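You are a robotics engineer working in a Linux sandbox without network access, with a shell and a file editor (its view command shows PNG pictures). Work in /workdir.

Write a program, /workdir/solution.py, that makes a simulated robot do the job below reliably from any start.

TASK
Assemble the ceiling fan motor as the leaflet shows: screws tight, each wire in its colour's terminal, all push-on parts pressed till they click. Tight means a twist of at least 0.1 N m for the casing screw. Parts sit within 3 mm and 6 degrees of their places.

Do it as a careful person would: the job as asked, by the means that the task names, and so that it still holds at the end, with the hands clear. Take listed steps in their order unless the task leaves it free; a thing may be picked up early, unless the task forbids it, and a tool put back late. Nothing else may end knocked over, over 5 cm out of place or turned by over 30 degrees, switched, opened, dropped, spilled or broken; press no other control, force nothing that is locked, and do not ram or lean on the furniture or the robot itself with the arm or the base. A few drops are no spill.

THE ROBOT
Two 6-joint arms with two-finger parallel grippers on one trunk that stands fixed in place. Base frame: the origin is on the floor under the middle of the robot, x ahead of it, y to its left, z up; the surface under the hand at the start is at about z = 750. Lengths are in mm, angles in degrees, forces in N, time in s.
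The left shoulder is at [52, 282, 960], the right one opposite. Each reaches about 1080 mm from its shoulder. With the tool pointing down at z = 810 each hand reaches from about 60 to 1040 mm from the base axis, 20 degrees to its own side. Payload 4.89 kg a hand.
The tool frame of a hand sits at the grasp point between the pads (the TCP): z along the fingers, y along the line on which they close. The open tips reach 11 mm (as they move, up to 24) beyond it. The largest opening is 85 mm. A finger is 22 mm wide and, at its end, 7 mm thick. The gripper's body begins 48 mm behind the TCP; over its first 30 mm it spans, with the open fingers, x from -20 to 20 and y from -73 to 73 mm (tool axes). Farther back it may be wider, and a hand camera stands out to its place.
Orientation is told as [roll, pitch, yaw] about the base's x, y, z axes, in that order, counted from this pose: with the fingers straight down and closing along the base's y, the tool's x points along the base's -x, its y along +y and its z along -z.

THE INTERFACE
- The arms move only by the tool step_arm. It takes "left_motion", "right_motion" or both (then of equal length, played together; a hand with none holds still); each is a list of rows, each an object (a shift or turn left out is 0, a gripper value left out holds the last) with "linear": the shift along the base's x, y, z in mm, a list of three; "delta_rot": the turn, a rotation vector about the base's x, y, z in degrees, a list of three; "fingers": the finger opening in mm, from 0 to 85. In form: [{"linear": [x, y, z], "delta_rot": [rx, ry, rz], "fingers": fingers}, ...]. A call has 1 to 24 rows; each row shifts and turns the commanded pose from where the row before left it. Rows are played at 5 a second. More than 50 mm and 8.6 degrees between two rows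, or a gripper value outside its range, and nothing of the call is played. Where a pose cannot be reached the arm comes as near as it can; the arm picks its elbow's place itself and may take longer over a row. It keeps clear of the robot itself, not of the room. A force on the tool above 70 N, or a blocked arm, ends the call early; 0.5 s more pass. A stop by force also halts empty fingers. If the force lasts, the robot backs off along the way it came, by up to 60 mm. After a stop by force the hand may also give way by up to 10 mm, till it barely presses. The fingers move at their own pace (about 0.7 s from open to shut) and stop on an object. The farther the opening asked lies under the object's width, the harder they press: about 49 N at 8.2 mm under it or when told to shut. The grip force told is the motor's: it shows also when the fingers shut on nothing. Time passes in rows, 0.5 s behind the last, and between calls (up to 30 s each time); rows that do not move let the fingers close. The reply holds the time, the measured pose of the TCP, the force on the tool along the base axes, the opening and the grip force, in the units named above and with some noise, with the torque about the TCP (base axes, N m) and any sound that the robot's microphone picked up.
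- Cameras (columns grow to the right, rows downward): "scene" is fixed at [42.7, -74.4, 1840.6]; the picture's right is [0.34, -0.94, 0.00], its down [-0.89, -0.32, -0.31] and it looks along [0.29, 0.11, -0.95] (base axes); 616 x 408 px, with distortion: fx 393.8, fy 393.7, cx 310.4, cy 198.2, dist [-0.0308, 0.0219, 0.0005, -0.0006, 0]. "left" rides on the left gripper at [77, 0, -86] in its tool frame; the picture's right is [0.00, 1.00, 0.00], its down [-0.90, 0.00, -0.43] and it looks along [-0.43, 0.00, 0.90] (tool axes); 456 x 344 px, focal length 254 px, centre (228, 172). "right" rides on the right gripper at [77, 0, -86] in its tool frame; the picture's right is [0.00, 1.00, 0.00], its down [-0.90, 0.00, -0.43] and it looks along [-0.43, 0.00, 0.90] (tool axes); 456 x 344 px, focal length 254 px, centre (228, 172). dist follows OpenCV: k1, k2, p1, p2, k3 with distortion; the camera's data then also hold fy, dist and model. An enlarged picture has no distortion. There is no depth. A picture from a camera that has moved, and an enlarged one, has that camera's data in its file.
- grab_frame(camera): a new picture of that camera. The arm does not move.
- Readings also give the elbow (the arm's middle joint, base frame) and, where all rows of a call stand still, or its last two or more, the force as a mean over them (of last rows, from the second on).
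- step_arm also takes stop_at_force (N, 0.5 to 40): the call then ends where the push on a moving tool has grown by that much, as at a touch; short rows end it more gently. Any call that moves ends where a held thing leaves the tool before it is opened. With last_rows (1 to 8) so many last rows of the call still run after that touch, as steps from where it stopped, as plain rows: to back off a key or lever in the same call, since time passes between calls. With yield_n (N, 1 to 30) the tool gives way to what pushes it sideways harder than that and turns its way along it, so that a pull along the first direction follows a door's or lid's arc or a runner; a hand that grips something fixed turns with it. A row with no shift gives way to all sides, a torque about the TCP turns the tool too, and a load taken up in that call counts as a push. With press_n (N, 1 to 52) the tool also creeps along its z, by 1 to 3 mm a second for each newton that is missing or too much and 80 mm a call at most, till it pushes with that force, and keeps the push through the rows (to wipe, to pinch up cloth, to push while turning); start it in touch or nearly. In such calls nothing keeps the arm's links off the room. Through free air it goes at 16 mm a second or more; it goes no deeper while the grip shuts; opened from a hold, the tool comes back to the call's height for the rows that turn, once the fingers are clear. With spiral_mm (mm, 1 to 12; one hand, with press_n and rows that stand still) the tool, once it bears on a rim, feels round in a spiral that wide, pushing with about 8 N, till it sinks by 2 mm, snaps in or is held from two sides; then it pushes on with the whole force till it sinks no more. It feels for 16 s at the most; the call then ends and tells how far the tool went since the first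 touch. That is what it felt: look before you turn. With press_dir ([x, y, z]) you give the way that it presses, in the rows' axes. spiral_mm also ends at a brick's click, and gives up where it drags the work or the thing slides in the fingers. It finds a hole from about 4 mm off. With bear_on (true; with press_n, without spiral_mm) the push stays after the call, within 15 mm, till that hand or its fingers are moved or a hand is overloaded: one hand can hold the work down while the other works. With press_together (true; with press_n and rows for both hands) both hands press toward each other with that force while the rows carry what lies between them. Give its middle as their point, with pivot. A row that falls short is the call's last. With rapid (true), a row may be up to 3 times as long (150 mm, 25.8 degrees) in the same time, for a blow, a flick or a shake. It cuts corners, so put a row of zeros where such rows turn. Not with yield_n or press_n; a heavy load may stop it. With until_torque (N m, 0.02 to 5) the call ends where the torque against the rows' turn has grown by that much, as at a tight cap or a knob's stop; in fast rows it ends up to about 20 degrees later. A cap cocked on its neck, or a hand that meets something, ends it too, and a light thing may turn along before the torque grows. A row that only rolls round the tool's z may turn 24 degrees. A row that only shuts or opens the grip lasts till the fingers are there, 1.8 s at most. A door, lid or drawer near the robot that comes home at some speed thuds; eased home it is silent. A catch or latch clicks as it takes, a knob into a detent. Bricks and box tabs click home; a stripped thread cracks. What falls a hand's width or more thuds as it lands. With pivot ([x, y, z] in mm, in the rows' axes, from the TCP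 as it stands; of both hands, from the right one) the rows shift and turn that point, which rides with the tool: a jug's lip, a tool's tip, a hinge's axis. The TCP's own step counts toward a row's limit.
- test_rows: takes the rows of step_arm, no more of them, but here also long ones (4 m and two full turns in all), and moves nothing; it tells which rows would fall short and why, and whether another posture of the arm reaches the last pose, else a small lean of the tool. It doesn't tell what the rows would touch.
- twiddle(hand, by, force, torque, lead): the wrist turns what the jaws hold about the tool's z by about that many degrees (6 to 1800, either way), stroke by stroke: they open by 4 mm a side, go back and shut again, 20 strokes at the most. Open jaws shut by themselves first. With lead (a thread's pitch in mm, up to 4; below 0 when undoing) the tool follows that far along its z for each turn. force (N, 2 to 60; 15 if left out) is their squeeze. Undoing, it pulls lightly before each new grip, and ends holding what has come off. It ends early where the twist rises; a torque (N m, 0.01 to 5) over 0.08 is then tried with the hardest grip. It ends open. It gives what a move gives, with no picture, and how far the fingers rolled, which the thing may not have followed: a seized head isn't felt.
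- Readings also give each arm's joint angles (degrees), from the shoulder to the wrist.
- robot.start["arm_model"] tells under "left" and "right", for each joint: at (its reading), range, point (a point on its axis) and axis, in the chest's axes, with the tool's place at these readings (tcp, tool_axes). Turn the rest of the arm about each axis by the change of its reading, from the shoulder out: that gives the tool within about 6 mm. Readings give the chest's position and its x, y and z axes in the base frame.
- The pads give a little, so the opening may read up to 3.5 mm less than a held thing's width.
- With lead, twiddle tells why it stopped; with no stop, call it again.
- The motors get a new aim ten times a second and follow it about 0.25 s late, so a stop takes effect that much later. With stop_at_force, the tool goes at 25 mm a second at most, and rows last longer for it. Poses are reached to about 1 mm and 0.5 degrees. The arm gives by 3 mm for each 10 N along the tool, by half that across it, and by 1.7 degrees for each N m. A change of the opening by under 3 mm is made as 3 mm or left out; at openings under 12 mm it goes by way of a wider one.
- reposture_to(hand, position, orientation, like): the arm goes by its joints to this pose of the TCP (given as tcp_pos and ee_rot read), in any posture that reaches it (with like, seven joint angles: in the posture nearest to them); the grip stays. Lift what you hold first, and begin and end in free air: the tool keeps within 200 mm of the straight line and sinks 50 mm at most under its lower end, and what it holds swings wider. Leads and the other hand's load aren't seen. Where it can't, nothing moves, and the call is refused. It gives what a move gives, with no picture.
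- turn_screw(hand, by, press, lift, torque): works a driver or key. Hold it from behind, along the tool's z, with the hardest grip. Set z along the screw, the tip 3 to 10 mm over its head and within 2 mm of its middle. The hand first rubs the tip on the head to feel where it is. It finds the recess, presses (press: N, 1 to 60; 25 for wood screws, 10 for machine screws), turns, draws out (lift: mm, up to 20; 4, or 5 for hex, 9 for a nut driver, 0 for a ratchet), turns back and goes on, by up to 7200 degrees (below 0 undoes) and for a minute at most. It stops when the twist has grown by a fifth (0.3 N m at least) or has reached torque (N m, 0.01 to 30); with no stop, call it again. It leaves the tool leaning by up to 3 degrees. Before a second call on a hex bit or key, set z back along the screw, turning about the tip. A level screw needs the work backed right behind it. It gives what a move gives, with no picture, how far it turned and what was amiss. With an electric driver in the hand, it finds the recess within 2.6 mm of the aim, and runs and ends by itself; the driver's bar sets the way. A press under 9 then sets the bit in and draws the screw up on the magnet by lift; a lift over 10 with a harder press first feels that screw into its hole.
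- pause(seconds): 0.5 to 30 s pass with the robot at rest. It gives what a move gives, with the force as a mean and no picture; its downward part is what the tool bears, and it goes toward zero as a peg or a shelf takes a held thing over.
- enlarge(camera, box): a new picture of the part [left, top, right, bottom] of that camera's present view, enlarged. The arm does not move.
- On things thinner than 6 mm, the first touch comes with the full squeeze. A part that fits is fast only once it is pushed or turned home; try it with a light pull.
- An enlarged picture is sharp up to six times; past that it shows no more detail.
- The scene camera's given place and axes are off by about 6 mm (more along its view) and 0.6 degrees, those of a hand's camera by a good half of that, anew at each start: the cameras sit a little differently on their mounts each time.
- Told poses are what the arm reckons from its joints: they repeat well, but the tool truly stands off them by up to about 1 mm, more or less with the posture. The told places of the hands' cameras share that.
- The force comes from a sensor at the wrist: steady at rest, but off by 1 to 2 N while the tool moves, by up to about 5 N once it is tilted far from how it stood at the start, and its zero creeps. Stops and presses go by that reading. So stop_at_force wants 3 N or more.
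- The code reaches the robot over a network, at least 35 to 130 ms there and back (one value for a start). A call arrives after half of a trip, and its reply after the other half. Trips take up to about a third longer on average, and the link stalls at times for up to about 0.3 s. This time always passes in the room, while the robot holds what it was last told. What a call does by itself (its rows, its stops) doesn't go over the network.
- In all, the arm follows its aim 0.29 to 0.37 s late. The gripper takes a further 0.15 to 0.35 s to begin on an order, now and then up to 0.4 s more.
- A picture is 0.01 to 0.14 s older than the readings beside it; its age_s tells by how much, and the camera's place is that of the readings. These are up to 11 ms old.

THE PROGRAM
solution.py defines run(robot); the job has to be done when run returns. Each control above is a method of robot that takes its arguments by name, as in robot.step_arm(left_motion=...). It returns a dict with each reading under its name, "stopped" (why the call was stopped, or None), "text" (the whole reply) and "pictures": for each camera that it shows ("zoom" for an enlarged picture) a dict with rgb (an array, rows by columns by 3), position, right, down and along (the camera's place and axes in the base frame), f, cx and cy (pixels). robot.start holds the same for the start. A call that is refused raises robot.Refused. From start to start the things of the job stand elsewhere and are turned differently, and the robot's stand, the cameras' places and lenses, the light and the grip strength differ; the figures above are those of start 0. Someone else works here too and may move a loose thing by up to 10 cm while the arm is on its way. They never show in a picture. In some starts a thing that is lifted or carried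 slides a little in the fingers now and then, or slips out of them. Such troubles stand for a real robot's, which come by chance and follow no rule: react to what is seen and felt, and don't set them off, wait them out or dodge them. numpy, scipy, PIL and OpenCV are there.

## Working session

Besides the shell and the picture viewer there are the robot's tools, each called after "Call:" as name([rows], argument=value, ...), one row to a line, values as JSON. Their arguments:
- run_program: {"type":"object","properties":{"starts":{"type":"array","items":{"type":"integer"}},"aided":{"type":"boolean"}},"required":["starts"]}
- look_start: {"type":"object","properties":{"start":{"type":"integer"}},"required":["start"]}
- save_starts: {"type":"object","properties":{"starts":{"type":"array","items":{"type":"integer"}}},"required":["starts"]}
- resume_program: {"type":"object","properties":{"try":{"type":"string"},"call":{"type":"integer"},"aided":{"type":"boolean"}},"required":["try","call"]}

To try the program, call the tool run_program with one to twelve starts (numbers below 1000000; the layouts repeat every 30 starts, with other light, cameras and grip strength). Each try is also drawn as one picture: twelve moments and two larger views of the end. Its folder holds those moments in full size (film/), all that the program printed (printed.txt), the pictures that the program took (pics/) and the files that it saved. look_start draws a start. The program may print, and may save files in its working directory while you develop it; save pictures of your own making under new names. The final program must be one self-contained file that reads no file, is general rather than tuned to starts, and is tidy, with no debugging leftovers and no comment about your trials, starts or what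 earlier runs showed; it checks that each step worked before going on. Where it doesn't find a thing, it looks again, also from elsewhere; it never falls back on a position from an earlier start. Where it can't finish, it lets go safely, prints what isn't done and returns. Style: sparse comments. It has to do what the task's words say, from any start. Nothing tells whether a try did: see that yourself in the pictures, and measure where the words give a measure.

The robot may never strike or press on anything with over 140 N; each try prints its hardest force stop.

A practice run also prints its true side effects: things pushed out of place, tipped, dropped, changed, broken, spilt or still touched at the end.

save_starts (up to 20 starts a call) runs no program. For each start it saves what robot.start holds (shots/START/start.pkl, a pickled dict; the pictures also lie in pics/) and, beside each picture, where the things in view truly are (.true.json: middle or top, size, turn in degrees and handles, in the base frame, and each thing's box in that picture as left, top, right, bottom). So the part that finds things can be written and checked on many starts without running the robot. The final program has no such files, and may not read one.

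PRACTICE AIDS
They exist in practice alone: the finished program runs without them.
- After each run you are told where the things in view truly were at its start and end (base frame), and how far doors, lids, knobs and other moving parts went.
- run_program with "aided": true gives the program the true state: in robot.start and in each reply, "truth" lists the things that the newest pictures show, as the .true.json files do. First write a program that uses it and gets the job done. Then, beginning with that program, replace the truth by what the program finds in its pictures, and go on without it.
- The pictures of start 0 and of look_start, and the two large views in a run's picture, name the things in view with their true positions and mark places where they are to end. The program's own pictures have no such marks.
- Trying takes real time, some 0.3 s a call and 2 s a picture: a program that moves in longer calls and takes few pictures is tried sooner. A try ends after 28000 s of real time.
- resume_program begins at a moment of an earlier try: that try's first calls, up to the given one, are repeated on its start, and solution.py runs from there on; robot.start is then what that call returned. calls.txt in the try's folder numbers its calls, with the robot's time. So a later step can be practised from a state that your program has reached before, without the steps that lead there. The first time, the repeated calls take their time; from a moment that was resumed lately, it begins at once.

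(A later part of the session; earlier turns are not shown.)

```bash
cd /workdir; cat dev/setup.py dev/bench.py
```

```text
def find_casing(arm):
    """Roughly where the bearing seat of the lower casing is."""
    for x, y in ((470, 50), (470, 250), (470, -150), (620, 50), (340, 50)):
        arm.move(viewpoint(vec(x, y, 773), 430, lean=-15, slant=15), fingers=85, rest=1)
        seat, score = search(LOWER_CASING, Pose([x, y, 773]), arm.picture(), 260, 2.0, depths=(-30, -15, 0, 15, 30))
        if score > 0.35:
            return seat.at
    raise Stuck("the lower casing is not to be seen")


def calibrate(arm, seat):
    """Finds the camera's true mount from views of the bearing seat; returns the seat as this arm reckons it."""
    sightings = []

    def sight():
        view = arm.close_up(seat, 70)
        found, _ = search(SEAT, Pose(seat), view, 16, 0.35, depths=np.arange(-12, 13, 3.0))
        found, share = fit_pose(SEAT.shape, found, [view], (3, 3, 6, 0.3, 0.3, 0.3), (0.7, 0.5, 0.4))
        if share > 0.6:
            sightings.append((view.told, (found.at - view.eye) @ view.axes))

    def residuals(x):
        out = [x[3:6] / 3.5, x[6:] / 0.35]
        for (eye, axes), seen in sightings:
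            miss = turn(x[6:]).T @ (axes.T @ (x[:3] - eye) - x[3:6]) - seen
            along = miss @ unit(seen)
            out += [(miss - along * unit(seen)) / 0.15, [along / 1.5]]
        return np.concatenate(out)

    for height in (65, 80, 50):
        arm.move(Pose(seat + 200 * UP, tool()), Pose(seat + height * UP, tool()), fingers=85, rest=2)
        sight()
        for degrees in (110, -220):
            arm.roll(degrees)
            sight()
        arm.roll(110)
        for goal in (viewpoint(seat, 190, lean=28), viewpoint(seat, 300, slant=2), viewpoint(seat, 190, lean=-28, slant=5),
                     Pose(seat + [20, 80 * arm.sign, 80], tool())):
            arm.move(goal, rest=2)
            sight()
        if len(sightings) >= 6:
            solved = least_squares(residuals, np.append(seat, np.zeros(6)), loss="soft_l1", f_scale=1.5, x_scale=1.0)
            if np.percentile(np.abs(solved.fun[6:]), 83) < 3:
                arm.mount = solved.x[3:]
                return solved.x[:3]
    raise Stuck(f"the {arm.side} camera's views of the bearing seat disagree")


# The job board in its own axes (origin under the casing's middle): its edges and what stands up from it.
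BOARD_LOW, BOARD_HIGH = vec(-205, -440), vec(165, 440)
SEAT_HEIGHT = 11.0
WALL_Y = 612.0
NEST = [
    (vec(0, 0, 31), 96),
    *[(106 * heading(angle) + step * heading(angle + 90) + 14 * UP, 9) for angle in (60, 180, 300) for step in (-11, 0, 11)],
]
FIXTURES = NEST + [
    (vec(-110, -205, 14), 25),
    *[(vec(-160, y, 9), 8) for y in (5, 45, 85)],
    *[(vec(-150, y, 14), 8) for y in (150, 275, 345)],
    *[(vec(x, -330, 14), 8) for x in (10, -35, -80)],
    *[(vec(290, y, 255), 70) for y in range(-200, 201, 100)],
]


@dataclass(eq=False)
class Thing:
    part: Part
    pose: Pose

    @property
    def middle(self):
        return self.pose.point(0, 0, (self.part.top - self.part.foot) / 2)

    def skin(self):
        part = self.part
        rings = [rim(radius, z, int(radius / 3) + 4) for radius in np.arange(part.radius, 0, -25)
                 for z in np.linspace(-part.foot, part.top, int((part.top + part.foot) / 25) + 2)]
        return self.pose.edges(np.vstack(rings))[:, :3]


def gripper_skin(opening):
    """Points on the outside of a gripper and its camera, in tool axes."""
    tip, gap = tip_reach(opening), opening / 2
    half = [(x, gap + out, tip - back) for x in (-11, -5.5, 0, 5.5, 11) for out, back in ((0, 0), (7, 0), (9, 18), (15, 37))]
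    half += [(x, y, z) for x in (-20, 0, 20) for y, z in ((gap + 28, tip - 52), (73, -48), (48, -48), (24, -48), (0, -48))]
    half += [(x, y, z) for x, z in ((-40, -70), (55, -68), (78, -68), (100, -68), (100, -110)) for y in (0, 25)]
    return np.vstack([half, np.array(half) * [1, -1, 1]])


def behind_fingers(points, opening):
    """Which points (tool axes) the fingers hide from the hand's camera."""
    hidden = np.zeros(len(points), bool)
    for face in (-11, 11):
        share = (CAMERA_AT[0] - face) / np.maximum(CAMERA_AT[0] - points[:, :1], CAMERA_AT[0] - face)
        _, y, z = (CAMERA_AT + share * (points - CAMERA_AT)).T
        back, out = tip_reach(opening) - z, np.abs(y) - opening / 2
        hidden |= (points[:, 0] < 11) & (back > -1) & (out > -0.7) & (out < 9 + back)
    return hidden


def gripped_pose(thing, view, opening, doubt=1.0):
    """A held thing's pose in the tool, where it may have slid or swung between the pads; and the fit's quality."""
    part = thing.part
    pads = Pose((tip_reach(opening) - min(part.depth, 24) / 2) * UP)
    inner = pads.inverse() @ thing.pose

    def shape(eye):
        edges = inner.edges(part.shape(inner.local(eye)))
        points = edges[:, :3] + pads.at
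        return edges[~behind_fingers(points, opening) & view.inside(view.project(points))]

    spread = vec(1.0, 0.8, 1.5, 1.5 if part.depth < 10 or part is ROTOR else 0.5, 2.0, 1.5 if part.period else 0.2)
    fits = [fit_pose(shape, pads, [view], 0.5 * doubt * spread, part.reaches(1.2, 0.8, 0.5), start)
            for start in likely_changes(shape, pads, view, doubt * spread, 0.3 + part.extent / 150)]
    pose, share = max(fits, key=lambda fit: fit[1])
    return pose @ inner, share


def placed(points, pose):
    return points @ pose.axes.T + pose.at


class Bench:
    """What is known to stand on the table."""

    def __init__(self, casing):
        self.board = Pose(casing.at - SEAT_HEIGHT * UP, turn_z(wrap(casing.yaw, 120)))
        self.things = []

    def standing(self, fixtures):
        return [(self.board.point(*top), radius) for top, radius in fixtures]

    def cylinders(self, but=None, fixtures=FIXTURES):
        loose = [piece for thing in self.things if thing is not but for piece in outline(thing.part, thing.pose)]
        return self.standing(fixtures) + loose

    def gaps(self, points, but):
        tops, radii = map(np.array, zip(*self.cylinders(but)))
        return np.linalg.norm(points[:, None, :2] - tops[:, :2], axis=2) - radii, tops[:, 2]

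    def off_board(self, points):
        local = placed(np.atleast_2d(points), self.board.inverse())[:, :2]
        return np.maximum(BOARD_LOW - local, local - BOARD_HIGH).max(1)

    def ground(self, points):
        return self.board.at[2] - TABLE_DROP * (self.off_board(points).min() > 0)

    def room(self, points, but=None):
        """How far the points are from all else that stands about."""
        gaps, tops = self.gaps(points, but)
        sunk = points[:, 2] < self.board.at[2]
        return min(np.maximum(gaps, points[:, 2:] - tops).min(), self.off_board(points)[sunk].min(initial=99))

    def rise(self, points, margin, unseen):
        """How far the points must rise to pass over everything, and over unseen things that tall."""
        gaps, tops = self.gaps(points, None)
        floor = np.maximum(np.where(gaps < 18, tops, 0).max(1), self.board.at[2] + unseen)
        return max(0.0, (floor + margin - points[:, 2]).max())

    def free_spot(self, side, need=60.0):
        """A bare place on the board that both arms reach."""
        spots = [self.board.point(x, y, 0) for x in range(-100, 101, 20) for y in range(-300, 301, 20)]
        room = self.gaps(np.array(spots), None)[0].min(1)
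        wish = self.board.point(50, 210 * side, 0)
        return max(zip(spots, room), key=lambda entry: min(entry[1], need) - 0.03 * flat(entry[0] - wish))[0]

    def clears_wall(self, arm, hand):
        """The wrist stands out to the left of the hand, toward the wall."""
        reach = hand.at - arm.base
        slew = np.radians(bearing(reach)) + np.arcsin(min(1.0, 127 / flat(reach)))
        wrist = -100 * np.sin(slew) + 195 * np.cos(slew) + 45 * abs(np.sin(slew))
        return self.board.local(hand.at)[1] + max(wrist * (arm.sign > 0), 105) < WALL_Y - 10


@dataclass
class Grasp:
    hand: Pose
    width: float
    opening: float
    cost: float = 0.0
    final: bool = True  # whether the thing can be fitted or handed on from this grasp
    grounded: bool = False  # whether the finger tips go down to what the thing lies on


def top_grip(thing, axes):
    part = thing.part
    return Pose(thing.pose.point(0, 0, part.top - part.depth + tip_reach(part.width)) - part.aside * axes[:, 0], axes)


def upright_grasps(thing):
    part, pose = thing.part, thing.pose
    if part is HOLDER:
        yaws = wrap(pose.yaw + vec(-90, 90))
    else:
        yaws = np.arange(-165, 166, 15)
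    lean = turn_onto(UP, pose.axis) if pose.tilt > 3 else np.eye(3)
    for yaw in yaws:
        for side in (-1, 1) if part is ROTOR else (0,):
            hand = top_grip(thing, lean @ tool(yaw)).shifted(side * 68.6 * heading(yaw + 90))
            swing = 200 * abs(lean[:, 2] @ heading(yaw))  # a leaning thing swings unless the pads close along its lean
            for play in (14, 8):
                yield Grasp(hand, part.width, part.width + play, 14 - play + swing)


def lying_grasps(thing, bench):
    """From above, across the thing and clear of its top end; failing that, any grasp that gets it into the open."""
    part, pose = thing.part, thing.pose
    along = bearing(pose.axis)
    options = [(pose.point(0, 0, part.waist[0]), along, part.waist[1], 0)] if pose.tilt > 65 else []
    for yaw in [*(along + np.arange(0, 180, 15)), bench.board.yaw, bench.board.yaw + 90] if part is not DRIVER else ():
        width, skew = np.ptp(thing.skin() @ heading(yaw + 90)), np.radians(yaw - along)
        awkward = 100 + 8 * abs(np.sin(skew)) + 6 * abs(np.sin(2 * skew))
        if width < 72:
            options += [(thing.middle + shift * heading(yaw), yaw, width, awkward + abs(shift)) for shift in range(-8, 9, 2)]
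    for point, forward, width, awkward in options:
        for back, play in ((0, 12), (0, 6), (180, 12), (180, 6)):
            hand, opening = Pose(point, tool(forward + back)), max(width + play, 12.5)
            tips = placed(gripper_skin(opening), hand)
            ground = bench.ground(tips[tips[:, 2] < tips[:, 2].min() + 1])
            lowest = max(ground + 0.8, point[2] - 7)
            if lowest < max(point[2], thing.middle[2]) - 1.5:
                hand.at[2] = lowest + tip_reach(width)
                cost = awkward + 12 - play + back * (part is DRIVER)
                yield Grasp(hand, width, opening, cost, final=not awkward, grounded=lowest < ground + 1 and opening < 22)


def grasps(thing, bench):
    """The grasps that leave room for the gripper, the best first."""
    roomy = []
    for grasp in upright_grasps(thing) if thing.pose.tilt < 20 else lying_grasps(thing, bench):
        room, yaw = bench.room(placed(gripper_skin(grasp.opening), grasp.hand), thing), swing_and_yaw(grasp.hand.axes)[1]
        if room > 0.8 and abs(yaw) <= 171:
            grasp.cost += 3 * max(0, 9 - room) + abs(yaw) / 30
            roomy.append(grasp)
    return sorted(roomy, key=lambda grasp: grasp.cost)
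```

```bash
cd /workdir; cat dev/work.py
```

```text
class Worker:
    """Finds, fetches and carries the things on the bench."""

    def __init__(self, robot):
        self.link = Link(robot)
        self.left, self.right = self.arms = Arm(self.link, "left"), Arm(self.link, "right")
        self.bench = self.casing = None
        self.leads = {part: [] for part in PARTS}
        self.found_at = {}

    def other(self, arm):
        return self.right if arm is self.left else self.left

    def settle_in(self):
        self.park(self.right)
        seat = calibrate(self.left, find_casing(self.left))
        views = self.views_over(self.left, seat)
        self.park(self.left)
        self.right.offset = self.right.offset + seat - calibrate(self.right, seat)
        views += self.views_over(self.right, seat)
        close = []
        for slant in (12, 30):
            self.right.move(viewpoint(seat, 290, slant=slant), rest=2)
            close.append(self.right.close_up(seat, 235))
        self.casing, score = identify(LOWER_CASING, close, seat, seat[2] - SEAT_HEIGHT, 5)
        note("casing", self.casing, score, seat, self.right.offset)
        if score < 0.3:
            raise Trouble("the lower casing is not seen clearly")
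        self.bench = Bench(self.casing)
        self.take_stock(PARTS, views)

    def aloft(self, arm):
        """The way up over all on the bench, out from the robot and back to the arm's own side."""
        x, y, z = arm.pose.at
        x, z = max(x, 420), max(z, 1040)
        return [arm.pose.shifted(np.clip(930 - arm.pose.at[2], 0, 130) * UP), Pose([x, y, z], arm.pose.axes),
                Pose([x, arm.sign * max(arm.sign * y, 0), z], arm.pose.axes)]

    def park(self, arm, tucked=False):
        """Tucked in, the arm leaves room beside its shoulder for the other hand."""
        wide = Pose([430, 360 * arm.sign, 1440], tool())
        rest = Pose([270, 130 * arm.sign, 1480], tool()) if tucked else wide
        if np.linalg.norm(arm.pose.at - rest.at) > 25:
            other = self.other(arm)
            if not tucked and other.cramped_at(other.pose.at):
                self.travel(other, Pose([380, 0.6 * other.pose.at[1], other.pose.at[2]], other.pose.axes))
            self.go(arm, *([*self.aloft(arm), wide] if arm.pose.at[2] < 1400 else []), rest)

    def go(self, arm, *goals, **options):
        if not arm.move(*goals, **options):
            arm.move(rest=3)
            self.check_load(arm)
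            raise Trouble(f"the {arm.side} arm was stopped on its way")

    def overview(self, arm, point):
        self.go(arm, *self.aloft(arm), viewpoint(point, 380, lean=-14, slant=14), fingers=85, rest=1)
        return [arm.picture()] + [arm.enlarged(vec(column, 114), 92) for column in (114, 342)]

    def views_over(self, arm, centre, shift=(0, 0)):
        return [view for x in (55, -150)
                for view in self.overview(arm, centre + [x + shift[0], 220 * arm.sign + shift[1], -SEAT_HEIGHT])]

    def take_stock(self, parts, views, claims=True):
        """Notes the likely places of the parts; with claims, not where other things are thought to be."""
        for part in parts:
            sharp = [view for view in views if part.extent > 45 or view.f > 300]
            taken = self.bench.cylinders(fixtures=NEST) if claims else self.bench.standing(NEST)
            places = spot(part, sharp, self.bench.board, taken)
            note("spot", part.name, [(self.bench.board.local(p.at)[:2].round(), round(s, 2)) for p, s in places[:5 if part is SCREW else 2]])
            things = [Thing(part, pose) for pose, _ in places[:6 if part is SCREW else 3]]
            self.leads[part] = things + self.leads[part]
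            self.bench.things += [thing for thing, (_, score) in zip(things, places[:3 if part is SCREW else 1]) if score > 0.3]

    def skin(self, arm, opening):
        return np.vstack([gripper_skin(opening)] + ([arm.load.skin()] if arm.load else []))

    def travel(self, arm, goal, fingers=None, margin=15.0, rest=0):
        """Goes to the goal, or as low over it as is safe, keeping clear of all that stands on the way."""
        skin = np.vstack([self.skin(arm, opening) for opening in {arm.opening, fingers or arm.opening}])
        for _ in range(2):
            path = [arm.pose, *stages(arm.pose, goal, 30)]
            heights = [pose.at[2] + self.bench.rise(placed(skin, pose), margin, 35 * (0 < i < len(path) - 1))
                       for i, pose in enumerate(path)]
            heights = np.minimum(np.maximum.accumulate(heights), np.maximum.accumulate(heights[::-1])[::-1])
            lifted = [Pose([*pose.at[:2], max(heights[max(i - 1, 0):i + 2])], pose.axes) for i, pose in enumerate(path)]
            if fingers is not None and lifted[0].at[2] > arm.pose.at[2] + 1:
                self.go(arm, lifted[0])
            end = Pose([*goal.at[:2], heights[-1]], goal.axes)
            self.go(arm, *lifted, end, fingers=fingers, rest=rest)
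            if np.linalg.norm(arm.pose.at - end.at) < 4:
                return
        raise Trouble(f"the {arm.side} arm fell short")

    def check_load(self, arm):
        if arm.load and not arm.gripping:
            thing, arm.load = Thing(arm.load.part, arm.carried), None
            thing.pose.at[2] += self.bench.board.at[2] + min(thing.part.radius, 15) - thing.middle[2]
            self.doubt(thing)
            raise Trouble(f"the {thing.part.name} slipped out")

    def doubt(self, thing):
        """Makes this the first place to look for the thing."""
        self.forget(thing)
        self.bench.things.append(thing)
        self.leads[thing.part].insert(0, thing)

    def forget(self, thing):
        self.bench.things = [other for other in self.bench.things if other is not thing]

    def can_do(self, arm, *hands, fingers=None):
        """Whether the arm gets to these poses from above, and up and away again."""
        away = Pose(self.casing.at + 200 * UP, tool())
        return (all(self.bench.clears_wall(arm, hand) for hand in hands)
                and arm.reaches([hands[0].shifted(30 * UP), *hands, hands[-1].shifted(70 * UP), away], fingers))

    def arm_near(self, point):
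        return self.left if self.bench.board.local(point)[1] > 0 else self.right

    def arms_for(self, point, first=None):
        """The free arms that may work at the point, each with the other one out of its way."""
        first = first or self.arm_near(point)
        for arm in (first, self.other(first)):
            if flat(point - arm.base) > 235 and not arm.load:
                self.park(self.other(arm), tucked=arm.cramped_at(point))
                yield arm

    def two_views(self, point, size, first=None, yaws=(0, 45, -45, 90, -90, 135, -135, 165, -165), aslant=False):
        """An arm that can work at the point, and two close views of it."""
        angles = ((-40, 25), (40, 25)) if aslant else ((0, 3), (0, 25)) if size < 100 else ((0, 12), (0, 30))
        for arm in self.arms_for(point, first):
            for yaw in yaws:
                goals = [viewpoint(point, max(175, 1.25 * size), yaw + swing, slant=slant) for swing, slant in angles]
                if self.can_do(arm, *goals, Pose(point + 25 * UP, tool(yaw)), fingers=85):
                    views = []
                    for goal in goals:
                        self.travel(arm, goal, fingers=85, rest=2)
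                        views.append(arm.close_up(point, size))
                    return arm, views
        return None, []

    def inspect(self, thing, sure):
        """Looks closely at where the thing is thought to be; returns the arm that saw it there."""
        part, size = thing.part, 2.1 * thing.part.extent + 28
        arm, views = self.two_views(thing.middle, size)
        if arm:
            pose, score = identify(part, views, thing.pose.at, self.bench.ground(thing.middle), 12 + 0.1 * size)
            note("inspect", part.name, arm.side, pose, score, views=views, part=part)
            if score > sure:
                thing.pose = pose
                return arm
        return None

    def find(self, part):
        for shift in ((0, 0), (40, 50), (-30, -50), None):
            expected = bool(self.leads[part]) and self.leads[part][0] in self.bench.things
            while self.leads[part]:
                thing = self.leads[part][0]
                arm = self.inspect(thing, 0.56 if shift == (0, 0) else 0.52)
                self.leads[part].pop(0)
                self.forget(thing)
                if arm:
                    self.bench.things = [other for other in self.bench.things if flat(other.middle - thing.middle) > 7] + [thing]
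                    return arm, thing
                if expected:
                    expected = False
                    near = self.bench.board.point(*np.clip(self.bench.board.local(thing.middle)[:2], (-150, -270), (70, 270)), 0)
                    self.take_stock([part], self.overview(next(self.arms_for(near)), near))
            if shift:
                views = []
                for arm in self.arms:
                    self.park(self.other(arm))
                    views += self.views_over(arm, self.casing.at, shift)
                self.take_stock([part], views, claims=shift == (0, 0))
        raise Stuck(f"the {part.name} is not to be found")

    def choose(self, thing, looker):
        options = grasps(thing, self.bench)
        for final in sorted({grasp.final for grasp in options}, reverse=True):
            for arm in self.arms_for(thing.middle, looker):
                tried = []
                for grasp in options:
                    yaw = swing_and_yaw(grasp.hand.axes)[1]
                    if grasp.final == final and all(abs(yaw - other) > 10 for other in tried):
                        if self.can_do(arm, grasp.hand, fingers=grasp.opening):
                            return arm, grasp
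                        tried.append(yaw)
        raise Trouble(f"there is no way to grip the {thing.part.name}")

    @staticmethod
    def close_on(arm, part, width, exact=True):
        """Shuts the fingers; tells whether they hold something (that wide, if it is to be exact)."""
        arm.grip(max(0, width - part.squeeze))
        arm.move(rest=1)
        arm.held_width = arm.opening
        return arm.gripping and (not exact or abs(arm.opening + 0.5 - width) < 2.5 + 0.08 * width)

    def grasp(self, arm, thing, grasp):
        name, hand = thing.part.name, grasp.hand
        note("pick", name, arm.side, hand, grasp.width, grasp.opening, grasp.cost)
        clear = 8 + max(top[2] for top, _ in outline(thing.part, thing.pose)) - hand.point(0, 0, 24.4)[2]
        hover = hand.shifted(-clear * hand.axis)
        self.travel(arm, hover, fingers=grasp.opening, margin=8)
        arm.settle(hover)
        if arm.touch(hand.shifted(4 * grasp.grounded * hand.axis), force=4):
            if (hand.at - arm.pose.at) @ hand.axis > 2.5:
                arm.move(hover)
                raise Trouble(f"a finger met something beside the {name}")
            if not grasp.grounded:
                arm.shift(-0.8 * hand.axis)
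        if not self.close_on(arm, thing.part, grasp.width, exact=grasp.final):
            arm.grip(grasp.opening)
            arm.move(hover)
            raise Trouble(f"the fingers missed the {name}")

    def pick(self, arm, thing, grasp):
        self.grasp(arm, thing, grasp)
        self.forget(thing)
        arm.load = Thing(thing.part, arm.pose.inverse() @ thing.pose)
        self.go(arm, arm.pose.shifted(25 * UP), pace=6)
        self.check_load(arm)

    def fetch(self, part):
        """Returns the arm that now holds the part."""
        for _ in range(3):
            looker, thing = self.find(part)
            self.found_at.setdefault(part, thing.pose)
            try:
                arm, grasp = self.choose(thing, self.arm_near(self.found_at[part].at) if part is DRIVER else looker)
                self.pick(arm, thing, grasp)
            except Trouble:
                if thing in self.bench.things:
                    self.doubt(thing)
                raise
            if grasp.final:
                return arm
            self.lay_down(arm)
        raise Trouble(f"the {part.name} offers no good grip")

    def hold(self, part):
        return next((arm for arm in self.arms if arm.load), None) or self.fetch(part)

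    def hold_upright(self, part):
        """Returns the arm that holds the part by its top end."""
        arm = self.hold(part)
        return arm if arm.holds_by_top else self.hand_over(arm)

    def release(self, arm):
        thing = Thing(arm.load.part, arm.carried)
        arm.load = None
        arm.grip(min(85, max(12.5, arm.opening + 8)))
        self.bench.things.append(thing)
        return thing

    def set_down(self, arm, hand):
        self.park(self.other(arm))
        self.travel(arm, hand)
        if arm.touch(hand.shifted(-12 * UP)):
            arm.shift(0.6 * UP)
        self.check_load(arm)
        thing = self.release(arm)
        self.doubt(thing)
        arm.shift((12 + thing.part.depth) * UP, pace=10)

    def lay_down(self, arm):
        """Puts the held thing on a bare place; if it lies, then across the board, ready for a hand-over."""
        part = arm.load.part
        place = self.bench.free_spot(-1 if part is DRIVER else arm.sign, part.extent + 45)
        level = Pose(place, tool() @ arm.load.pose.axes)
        axes = tool(wrap(90 - bearing(level.axis), 180) if level.tilt > 20 else 0)
        hand = Pose(place - axes @ arm.load.middle, axes)
        hand.at[2] += place[2] - placed(self.skin(arm, arm.opening), hand)[:, 2].min()
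        self.set_down(arm, hand)

    def put_back(self, arm):
        """Lays the held thing down as it was found, or else on a bare place."""
        arm = self.hand_back(arm) if arm.holds_by_top else arm
        hand = self.found_at[arm.load.part] @ arm.load.pose.inverse()
        if self.can_do(arm, hand):
            self.set_down(arm, hand)
        else:
            self.lay_down(arm)

    def look_in_hand(self, arm):
        """Corrects the held thing's pose in the tool from the hand's camera."""
        self.check_load(arm)
        part = arm.load.part
        view = arm.close_up(arm.pose.point(*arm.load.middle), 2.1 * part.extent + 15).rebase(arm.pose)
        pose, share = gripped_pose(arm.load, view, arm.opening)
        note("in hand", part.name, arm.load.pose, pose, share, views=[view], part=part)
        if share < 0.55:
            pose, share = max((pose, share + 0.1), gripped_pose(arm.load, view, arm.opening, 3), key=lambda fit: fit[1])
            note("wider", pose, share)
        if share < 0.45:
            raise Trouble(f"the {part.name} sits badly in the fingers")
        arm.load.pose = pose

    def present(self, arm, slope):
        """Holds the thing out over a bare place, its top end sloping up toward the other arm (or, with -1, this one)."""
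        part, held = arm.load.part, arm.load.pose
        side = -slope * arm.sign
        place = self.bench.free_spot(-1 if part is not SCREW else arm.sign) + 140 * UP
        axes = turn([45 * side, 0, 0]) @ tool(-90 * side * np.sign(held.axis[0])) if slope > 0 else tool()
        axes = turn_onto(axes @ held.axis, [0, side, 1]) @ axes
        if self.other(arm).pose.at[2] < 1400:
            self.park(self.other(arm))
        self.travel(arm, Pose(place - axes @ held.point(0, 0, part.top), axes), rest=1)
        self.park(self.other(arm))
        self.look_in_hand(arm)
        return Thing(part, arm.carried)

    def take_from(self, giver, hand, width, depth):
        """The other hand comes in along its axis to this pose and takes the held thing; returns that arm."""
        taker, part = self.other(giver), giver.load.part
        note("handover", giver.carried, hand)
        near = hand.shifted(-(depth + 15) * hand.axis)
        self.go(taker, near.shifted(-135 * hand.axis), near, fingers=width + 12)
        taker.settle(near)
        met = not taker.touch(hand) and np.linalg.norm(taker.pose.at - hand.at) < 2.5
        if not (met and self.close_on(taker, part, width)):
            taker.grip(width + 12)
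            taker.shift(-(depth + 40) * hand.axis, pace=15)
            self.park(taker)
            raise Miss(f"the {part.name} did not change hands")
        taker.load = Thing(part, taker.pose.inverse() @ giver.carried)
        giver.load = None
        giver.grip(max(14, giver.opening + 12))
        giver.shift(-75 * giver.pose.axis, pace=15)
        self.park(giver)
        self.check_load(taker)
        return taker

    def hand_over(self, giver):
        """The other hand takes a thing that is held across by its top end; returns that arm."""
        thing = self.present(giver, 1)
        return self.take_from(giver, top_grip(thing, turn_onto(UP, thing.pose.axis) @ tool()), thing.part.width, thing.part.depth)

    def hand_back(self, giver):
        """The other hand takes a thing that is held by its top end across, as it first lay; returns that arm."""
        thing = self.present(giver, -1)
        lying = Thing(thing.part, self.found_at[thing.part])
        grasp = min(lying_grasps(lying, self.bench), key=lambda grasp: abs(swing_and_yaw(grasp.hand.axes)[1]))
        return self.take_from(giver, thing.pose @ lying.pose.inverse() @ grasp.hand, grasp.width + 2, 2 * thing.part.radius)
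```

```bash
cd /workdir; cat dev/job.py dev/main.py
```

```text
@dataclass
class Fitting:
    """How a part goes in. Heights are those of its origin."""

    part: Part
    height: float  # of its place over the bearing seat
    snug: float  # if it bears higher than this over its place, it stands on a rim
    yaws: tuple = (0, 30, -30, 60, -60, 90, -90)  # of the tool, the best first
    short: float = 0.0  # how far over its place it is let go
    push: tuple = ()  # the forces tried in the grip until it clicks
    thumb: float = None  # the opening with which the finger tips press it home, if they do
    look: dict = None  # how it is viewed in its place, if it does not click


SHAFT_HEIGHT, HOLE_HEIGHT, HOLDER_HEIGHT = 115.8, 19.0, 91.3
LOOSE_HEAD_HEIGHT, TIGHT_HEAD_HEIGHT = 33.3, 27.2
SCREW_YAWS = {0: (165, -165, 150, -150), 120: (-60, -45, -75), 240: (60, 45, 75)}
SCREW_TORQUE = 0.22
FREE_TURNS = 1930.0  # degrees that a screw surely turns before its head seats


def bit_tip(arm):
    """The tip of the held driver in the tool's axes."""
    return arm.load.pose.point(0, 0, -DRIVER.foot)


class Fitter(Worker):
    """Puts the motor together."""

    def __init__(self, robot):
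        super().__init__(robot)
        self.fitted, self.heads, self.shaft = {}, {}, None
        self.turned = dict.fromkeys(SCREW_YAWS, 0.0)

    def persist(self, step, *arguments, tries=6):
        """Repeats the step until it works; what is held is put down in between, unless the grip is still good."""
        held_on, put_down = 0, False
        for left in reversed(range(tries)):
            try:
                if put_down:
                    self.empty_hands()
                return step(*arguments)
            except (Trouble, self.link.robot.Refused, ValueError, cv2.error) as trouble:
                note("TROUBLE", repr(trouble), trace=not isinstance(trouble, Trouble))
                if not left:
                    raise Stuck(str(trouble)) from None
                held_on = held_on + 1 if isinstance(trouble, Miss) else 0
                put_down = held_on % 3 == 0

    def empty_hands(self):
        for arm in self.arms:
            self.check_load(arm)
            if arm.load:
                (self.put_back if arm.load.part is DRIVER else self.lay_down)(arm)

    def on_axis(self, height, over=None):
        x, y, _ = self.casing.at if over is None else over
        return Pose([x, y, self.casing.at[2] + height], turn_z(self.casing.yaw))

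    def views_of(self, thing, **options):
        lower = min(self.arms, key=lambda arm: arm.pose.at[2])
        arm, views = self.two_views(thing.middle, 2.1 * thing.part.extent + 28, lower, **options)
        if not arm:
            raise Miss(f"no hand gets a view of the {thing.part.name}")
        return views

    def measure(self, part, guess, yaws=(0, 45, -45), aslant=False, sure=0.45):
        """The part's pose near the guess, from other sides if it is not seen clearly; None if it is not there."""
        fits = []
        for first in range(len(yaws)):
            views = self.views_of(Thing(part, guess), yaws=yaws[first:] + yaws[:first], aslant=aslant)
            fits.append(pin_down(part, guess, views, 12 if part in (SHAFT_TOP, SCREW_HEAD) else 5))
            note("measure", part.name, guess, *fits[-1], views=views, part=part)
            if fits[-1][1] > sure:
                break
        pose, share = max(fits, key=lambda fit: fit[1])
        return pose if share > 0.7 * sure else None

    def locate(self, part, guess, **options):
        pose = self.measure(part, guess, **options)
        if pose is None or abs(pose.at[2] - guess.at[2]) > 3.5:
            raise Miss(f"the {part.name} is not where it should be")
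        return pose

    def over_seat(self, height):
        part, level = (RED_BEARING, 4) if RED_BEARING in self.fitted else (SEAT, 0)
        return self.on_axis(height, self.locate(part, self.on_axis(level)).at)

    def over_shaft(self, height):
        self.shaft = self.locate(SHAFT_TOP, self.on_axis(SHAFT_HEIGHT, self.shaft)).at
        return self.on_axis(height, self.shaft)

    def over_rim(self, height):
        rim_pose = self.locate(CASING_RIM, self.on_axis(0))
        self.casing = Pose([*rim_pose.at[:2], self.casing.at[2]], turn_z(rim_pose.yaw))
        return self.over_shaft(height)

    def over_hole(self, angle):
        def place(height):
            guess = self.on_axis(HOLE_HEIGHT, self.casing.at + BOLT_CIRCLE * heading(self.casing.yaw + angle))
            hole = self.locate(SCREW_HOLE, guess, yaws=self.tangents(angle)).at
            self.heads[angle] = self.on_axis(LOOSE_HEAD_HEIGHT, hole).at
            return self.on_axis(height, hole)

        return place

    def tangents(self, angle):
        yaw = wrap(self.casing.yaw + angle + 90, 180)
        return yaw, yaw + 20, yaw - 20

    def over_holder(self, at):
        return lambda height: self.on_axis(height, self.find_holder().point(*at))

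    def find_holder(self):
        """The holder turns freely with the shaft, so it is looked for in all its turns."""
        holder = self.fitted[HOLDER]
        for yaws in ((0, 30, -30), (90, 60, -60), (-90, -60, 60)):
            views = self.views_of(holder, yaws=yaws)
            found, _ = search(HOLDER, holder.pose, views[0], 2, 0.7, turns=np.arange(-180, 180, 2.0))
            pose, share = fit_pose(HOLDER.shape, found, views, (1, 1, 0.3, 0.05, 0.05, 2), HOLDER.reaches(1.2, 0.7, 0.5))
            note("measure", "holder", pose, share, views=views, part=HOLDER)
            if share > 0.33:
                holder.pose = Pose(self.on_axis(HOLDER_HEIGHT, pose.at).at, turn_z(pose.yaw))
                return holder.pose
        raise Miss("the terminal holder is not seen clearly")

    @staticmethod
    def hand_for(arm, place, yaw):
        """The tool pose, turned about that far, that brings the held thing to the place."""
        held, period = arm.load.pose, arm.load.part.period
        if period:
            yaw += wrap(place.yaw - Pose(held.at, tool(yaw) @ held.axes).yaw, period)
        axes = turn_onto(tool(yaw) @ held.axis, place.axis) @ tool(yaw)
        return Pose(place.at - axes @ held.at, axes)

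    def hover(self, arm, place, yaws):
        """Brings the held thing over its place, in line with it; returns the tool pose that has it there."""
        self.park(self.other(arm))
        if arm.load.part is ROTOR:  # it is held by one wall, and the fingers must pass between the screw bosses
            yaws = np.sign(arm.load.pose.at[1]) * np.array(yaws)
        yaw = next((yaw for yaw in place.yaw + np.array(yaws) if self.can_do(arm, self.hand_for(arm, place, yaw))), None)
        if yaw is None:
            raise Trouble(f"the {arm.side} arm cannot bring the {arm.load.part.name} to its place")
        self.travel(arm, self.hand_for(arm, place, yaw), margin=8, rest=1)
        self.look_in_hand(arm)
        hand = self.hand_for(arm, place, yaw)
        over = hand.shifted(max(arm.carried.at[2] - place.at[2], arm.pose.at[2] - hand.at[2]) * UP)
        arm.settle(over)
        return hand

    def insert(self, arm, fitting, place):
        """Guides the held thing down to its place, feeling for the way if it stands on a rim."""
        def height():
            return arm.carried.at[2] - place.at[2]

        hand = self.hover(arm, place, fitting.yaws)
        end = fitting.short - 1 if fitting.short else -3
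        felt = arm.touch(hand.shifted(end * UP), 8)
        note("insert", felt, height(), hand.at)
        for _ in range(2):
            self.check_load(arm)
            before = height()
            if before > fitting.snug:
                arm.press(12, 3, spiral_mm=4)
                arm.press(2)
                if before - 1.5 > height() > max(end, 0) + 2:
                    arm.touch(arm.pose.shifted((end - height()) * UP), 8)
                note("spiral", height())
                if height() > before - 1.5:
                    break
        self.check_load(arm)
        if height() > fitting.snug:
            self.go(arm, arm.pose.shifted(15 * UP), pace=6)
            raise Miss(f"the {fitting.part.name} does not go in")

    def push(self, arm, forces):
        clicks = self.link.clicks
        for force in forces:
            if self.link.clicks == clicks:
                arm.press(force)
        arm.press(2)

    def put(self, fitting, locate):
        """Fetches the part and lets it go in its place; returns the arm, the thing, and whether it is known to be home."""
        place = locate(fitting.height)
        arm = self.hold_upright(fitting.part)
        clicks = self.link.clicks
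        self.insert(arm, fitting, place)
        if fitting.push and self.link.clicks == clicks:
            self.push(arm, fitting.push)
        self.check_load(arm)
        height = arm.carried.at[2] - place.at[2]
        note("let go", height, self.link.clicks - clicks)
        thing = self.release(arm)
        thing.pose = place
        return arm, thing, self.link.clicks > clicks or (fitting.thumb is None and height < 2)

    def thumb(self, arm, thing, opening):
        """Presses on the thing with the finger tips; tells whether it clicked or sits as low as its place."""
        hand = Pose(thing.pose.point(0, 0, thing.part.top + tip_reach(opening)), tool(arm.yaw))
        over = hand.shifted(max(18, arm.pose.at[2] - hand.at[2]) * UP)
        self.go(arm, over)
        arm.grip(opening)
        clicks = self.link.clicks
        arm.touch(hand.shifted(-3 * UP))
        before = arm.pose.at[2] - hand.at[2]
        self.push(arm, (15, 28, 40, 50))
        height = arm.pose.at[2] - hand.at[2]
        note("thumb", self.link.clicks - clicks, before, height)
        self.go(arm, over)
        thing.pose = thing.pose.shifted((self.link.clicks == clicks) * max(height, 0) * UP)
        return self.link.clicks > clicks or height < 0.8

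    def sits_well(self, thing, options):
        place, part = thing.pose, thing.part
        pose = self.measure(round_shaft(part) if options.get("aslant") else part, place, **options)
        if pose is None:
            return False
        thing.pose = pose
        high = pose.at[2] - place.at[2] + part.radius * np.sin(np.radians(pose.tilt))
        twist = wrap(pose.yaw - place.yaw, part.period) if part.period else 0
        return flat(pose.at - place.at) < 3.2 and -5 < high < 2.4 and abs(twist) < 1.5

    def take_again(self, arm, thing, hand):
        """Lifts a badly seated thing out as it was put in; if it is gone, it is left to be looked for."""
        self.park(self.other(arm))
        grasp = min(upright_grasps(thing), key=lambda grasp: flat(grasp.hand.at - hand.at) + grasp.opening
                    + np.linalg.norm(rotvec(grasp.hand.axes @ hand.axes.T)))
        try:
            self.pick(arm, thing, grasp)
        except Trouble:
            self.forget(thing)

    def fit(self, fitting, locate):
        for _ in range(3):
            arm, thing, home = self.persist(self.put, fitting, locate)
            hand = arm.pose
            if fitting.look is not None:
                home = self.persist(self.sits_well, thing, fitting.look)
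            elif fitting.thumb is not None and not home:
                home = self.persist(self.thumb, arm, thing, fitting.thumb)
            if home:
                self.fitted[fitting.part] = thing
                return
            note("NOT HOME", thing.pose)
            self.persist(self.take_again, arm, thing, hand)
        raise Stuck(f"the {fitting.part.name} does not sit in its place")

    def sight_bit(self, arm):
        """The free hand's camera finds the driver's tip in the tool, from the side and with the tool in three turns."""
        watcher, views = self.other(arm), []
        tip = self.on_axis(150).point(70, 0, 0)
        self.park(watcher)
        self.travel(arm, Pose(tip - tool() @ bit_tip(arm), tool()))
        back = Pose(tip + [-30, 330 * watcher.sign, 150], tool())
        side_on = Pose(tip + [0, 170 * watcher.sign, 60], turn([-60 * watcher.sign, 0, 0]) @ tool(90 * watcher.sign))
        self.go(watcher, back, side_on, fingers=85, rest=1)
        for degrees in (0, 110, -220):
            arm.roll(degrees)
            views.append(watcher.close_up(arm.carried.point(0, 0, -DRIVER.foot), 70).rebase(arm.pose))
        self.go(watcher, back)
        self.park(watcher)
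        self.check_load(arm)
        held = arm.load.pose
        seen, score = crossing(BIT, Pose(held.point(0, 0, -DRIVER.foot), held.axes), views, 18)
        note("bit", held.point(0, 0, -DRIVER.foot), seen, score, views=views, part=BIT, pose=Pose(seen, held.axes))
        if score < 0.3:
            raise Miss("the driver's tip is not seen")
        arm.load.pose = Pose(seen - DRIVER.foot * unit(seen), turn_onto(held.axis, -seen) @ held.axes)

    def sight_head(self, arm, head):
        """The middle of a screw's top, as the hand with the driver sees it from two sides."""
        tip, views = bit_tip(arm), []
        for yaw in sorted((-75, 75), key=lambda yaw: abs(yaw - arm.yaw)):
            self.travel(arm, Pose(head + 35 * UP - tool(yaw) @ tip, tool(yaw)), rest=2)
            views.append(arm.close_up(head, 50))
        pose, share = pin_down(SCREW_HEAD, Pose(head), views, 14, 0.3)
        note("head", head, pose, share, views=views, part=SCREW_HEAD)
        if share < 0.3:
            raise Miss("a screw's head is not seen")
        return pose.at

    @staticmethod
    def aim_at(arm, point):
        for _ in range(6):
            miss = point - arm.pose.point(*bit_tip(arm))
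            if flat(miss) > 0.6 or abs(miss[2]) > 2:
                arm.shift(miss, rest=1)

    def run_screw(self, arm, angle, degrees):
        """Turns the screw at speed, stroke by stroke, and leaves the bit in its recess."""
        goal = self.turned[angle] + degrees
        for _ in range(6):
            reply = self.link.call("turn_screw", hand=arm.side, by=goal - self.turned[angle], press=10, lift=4,
                                   torque=SCREW_TORQUE)
            self.turned[angle] += sum(map(float, re.findall(r"turned: ([\d.]+)", reply["text"])))
            self.check_load(arm)
            if reply["stopped"] and not re.search("twist|torque", reply["stopped"]):
                raise Miss(reply["stopped"])
            if reply["stopped"] or self.turned[angle] > goal - 20:
                return

    def seat_screw(self, arm, angle):
        """The head meets its seat all at once, and at speed the driver would drag the motor round; so this goes slowly."""
        tip = bit_tip(arm)
        arm.press(10)
        level = arm.pose.point(*tip)[2]
        for _ in range(30):
            recess = arm.pose.point(*tip)
            if abs(recess[2] - level) > 4:
                break
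            if arm.wrist < -140:
                self.draw_bit(arm, 7)
                arm.roll(272, tip)
                self.aim_at(arm, recess + 5 * UP)
                arm.press(10, 6)
            start = arm.wrist
            stopped = arm.roll(-24, tip, pace=1.2, press_n=10, until_torque=SCREW_TORQUE)["stopped"]
            self.turned[angle] += start - arm.wrist
            self.check_load(arm)
            note("slow", self.turned[angle], arm.twist, arm.pose.point(*tip), bool(stopped))
            for _ in range(12 if stopped else 0):
                arm.roll(-1.1, tip, press_n=10)
                note("snug", arm.twist, recess[2] - self.casing.at[2])
                if arm.twist > SCREW_TORQUE + 0.05:
                    if recess[2] > self.casing.at[2] + TIGHT_HEAD_HEIGHT + 1.5:
                        raise Miss("a screw jams before its head is down")
                    return
        raise Miss("a screw does not tighten")

    def draw_bit(self, arm, lift):
        """The bit binds in the recess while it is twisted."""
        goal = arm.pose.at[2] + lift
        for _ in range(10):
            if abs(arm.twist) > 0.06:
                arm.roll(np.clip(3 * arm.twist, -2, 2) + 0.6 * np.sign(arm.twist))
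                note("unwind", arm.twist)
            elif arm.bearing_down > 4:
                arm.press(2)
            elif arm.pose.at[2] > goal - 2 or not arm.touch(arm.pose.shifted((goal - arm.pose.at[2]) * UP), 8):
                return
            else:
                arm.roll(2)
        raise Miss("the bit sticks in a screw")

    def tighten(self, angle):
        arm = self.hold_upright(DRIVER)
        self.sight_bit(arm)
        if arm.load.pose.point(0, 0, DRIVER.top)[2] > tip_reach(DRIVER.width) - DRIVER.depth + 9:
            arm = self.hand_over(self.hand_back(arm))
            self.sight_bit(arm)
        self.heads[angle] = self.sight_head(arm, self.heads[angle])
        self.go(arm, *[Pose(self.heads[angle] + over * UP - tool() @ bit_tip(arm), tool()) for over in (35, 6)], pace=15, rest=1)
        self.aim_at(arm, self.heads[angle] + 5 * UP)
        try:
            self.run_screw(arm, angle, max(5, FREE_TURNS - self.turned[angle]))
            self.seat_screw(arm, angle)
        finally:
            self.draw_bit(arm, 25)
            arm.roll(-arm.wrist)

    def follow_casing(self):
        """Sees from the shaft and the screws' heads how the motor stands now."""
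        seat, twists = self.over_shaft(0).at, []
        for angle, head in self.heads.items():
            pose = self.measure(SCREW_HEAD, self.on_axis(TIGHT_HEAD_HEIGHT, head), self.tangents(angle))
            if pose:
                twists.append(wrap(bearing(pose.at - seat) - angle - self.casing.yaw))
        if not twists:
            raise Miss("the screws' heads are not seen")
        self.casing = Pose(seat, turn_z(self.casing.yaw + np.median(twists)))
        note("casing now", self.casing, twists)

    def return_driver(self):
        home = self.found_at[DRIVER]
        self.put_back(self.hold(DRIVER))
        _, driver = self.find(DRIVER)
        if flat(driver.pose.at - home.at) > 30 or abs(wrap(bearing(driver.pose.axis) - bearing(home.axis))) > 18:
            self.doubt(driver)
            raise Trouble("the screwdriver does not lie where it was")

    def square_holder(self):
        """Turns the holder, and with it the shaft, until it stands as the leaflet shows."""
        for _ in range(4):
            twist = wrap(self.casing.yaw - self.find_holder().yaw)
            if abs(twist) < 2:
                return
            holder, arm = self.fitted[HOLDER], min(self.arms, key=lambda arm: arm.pose.at[2])
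            grasp = min(upright_grasps(holder), key=lambda grasp: grasp.opening + abs(swing_and_yaw(grasp.hand.axes)[1] + twist / 2))
            self.grasp(arm, holder, grasp)
            arm.move(Pose(arm.pose.at, turn_z(twist) @ arm.pose.axes), rest=2)
            arm.grip(grasp.opening)
            holder.pose = self.on_axis(HOLDER_HEIGHT, holder.pose.at)
            self.go(arm, arm.pose.shifted(80 * UP), pace=15)
        raise Trouble("the terminal holder does not stay in its turn")

    def steps(self):
        """The leaflet's steps in their order, each as its name, a method and the method's arguments."""
        def fit(locate, part, *measures, **manner):
            return part.name, self.fit, Fitting(part, *measures, **manner), locate

        firm = (15, 28, 38)
        return [
            ("finding the parts", self.persist, self.settle_in),
            fit(self.over_seat, RED_BEARING, 4.0, 5.0, short=2, thumb=0),
            fit(self.over_seat, ROTOR, 21.7, 4.5, yaws=(30, -90, 150), look={}),
            fit(self.over_seat, STATOR, 18.3, 4.5, look={}),
            fit(self.over_shaft, SPACER, 31.3, 20, short=14, look={"aslant": True}),
            fit(self.over_rim, UPPER_CASING, 20.5, 3.5, look={}),
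            fit(self.over_shaft, BLUE_BEARING, 63.6, 5.5, short=2, thumb=22),
            *[fit(self.over_hole(angle), SCREW, 23.0, 4.5, yaws=yaws, short=1, look={"yaws": (wrap(angle + 90, 180),)})
              for angle, yaws in SCREW_YAWS.items()],
            *[("tightening a screw", self.persist, self.tighten, angle) for angle in SCREW_YAWS],
            ("putting the screwdriver back", self.persist, self.return_driver),
            ("finding how the motor stands", self.persist, self.follow_casing),
            fit(self.over_shaft, COLLAR, 73.5, 2.0),
            fit(self.over_shaft, HOLDER, HOLDER_HEIGHT, 15, yaws=(0,), push=firm, thumb=22),
            ("turning the holder", self.persist, self.square_holder),
            fit(self.over_holder(CUP_AT), CAPACITOR, 98.0, 10, yaws=(-90, 90), push=firm, thumb=0),
            *[fit(self.over_holder(TERMINAL_AT[colour]), wire, 107.7, 5.0, yaws=(0,), push=firm) for colour, wire in WIRES.items()],
            fit(self.over_shaft, CAP, 119.0, 10, yaws=(90, -90), push=(10,), thumb=0),
            ("turning the holder", self.persist, self.square_holder),
        ]

    def withdraw(self):
        """Leaves the hands empty and clear of the bench."""
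        try:
            self.persist(self.empty_hands, tries=3)
        except Stuck as reason:
            print(f"A hand could not put down what it holds: {reason}.")
        for arm in self.arms:
            arm.move(*self.aloft(arm), Pose([430, 360 * arm.sign, 1440], tool()))


def run(robot):
    fitter = Fitter(robot)
    steps = fitter.steps()
    for index, (_, step, *arguments) in enumerate(steps):
        try:
            step(*arguments)
        except Stuck as reason:
            print(f"Stopped because {reason}. Not done: {', '.join(name for name, *_ in steps[index:])}.")
            break
    else:
        print("The motor is assembled.")
    fitter.withdraw()
```

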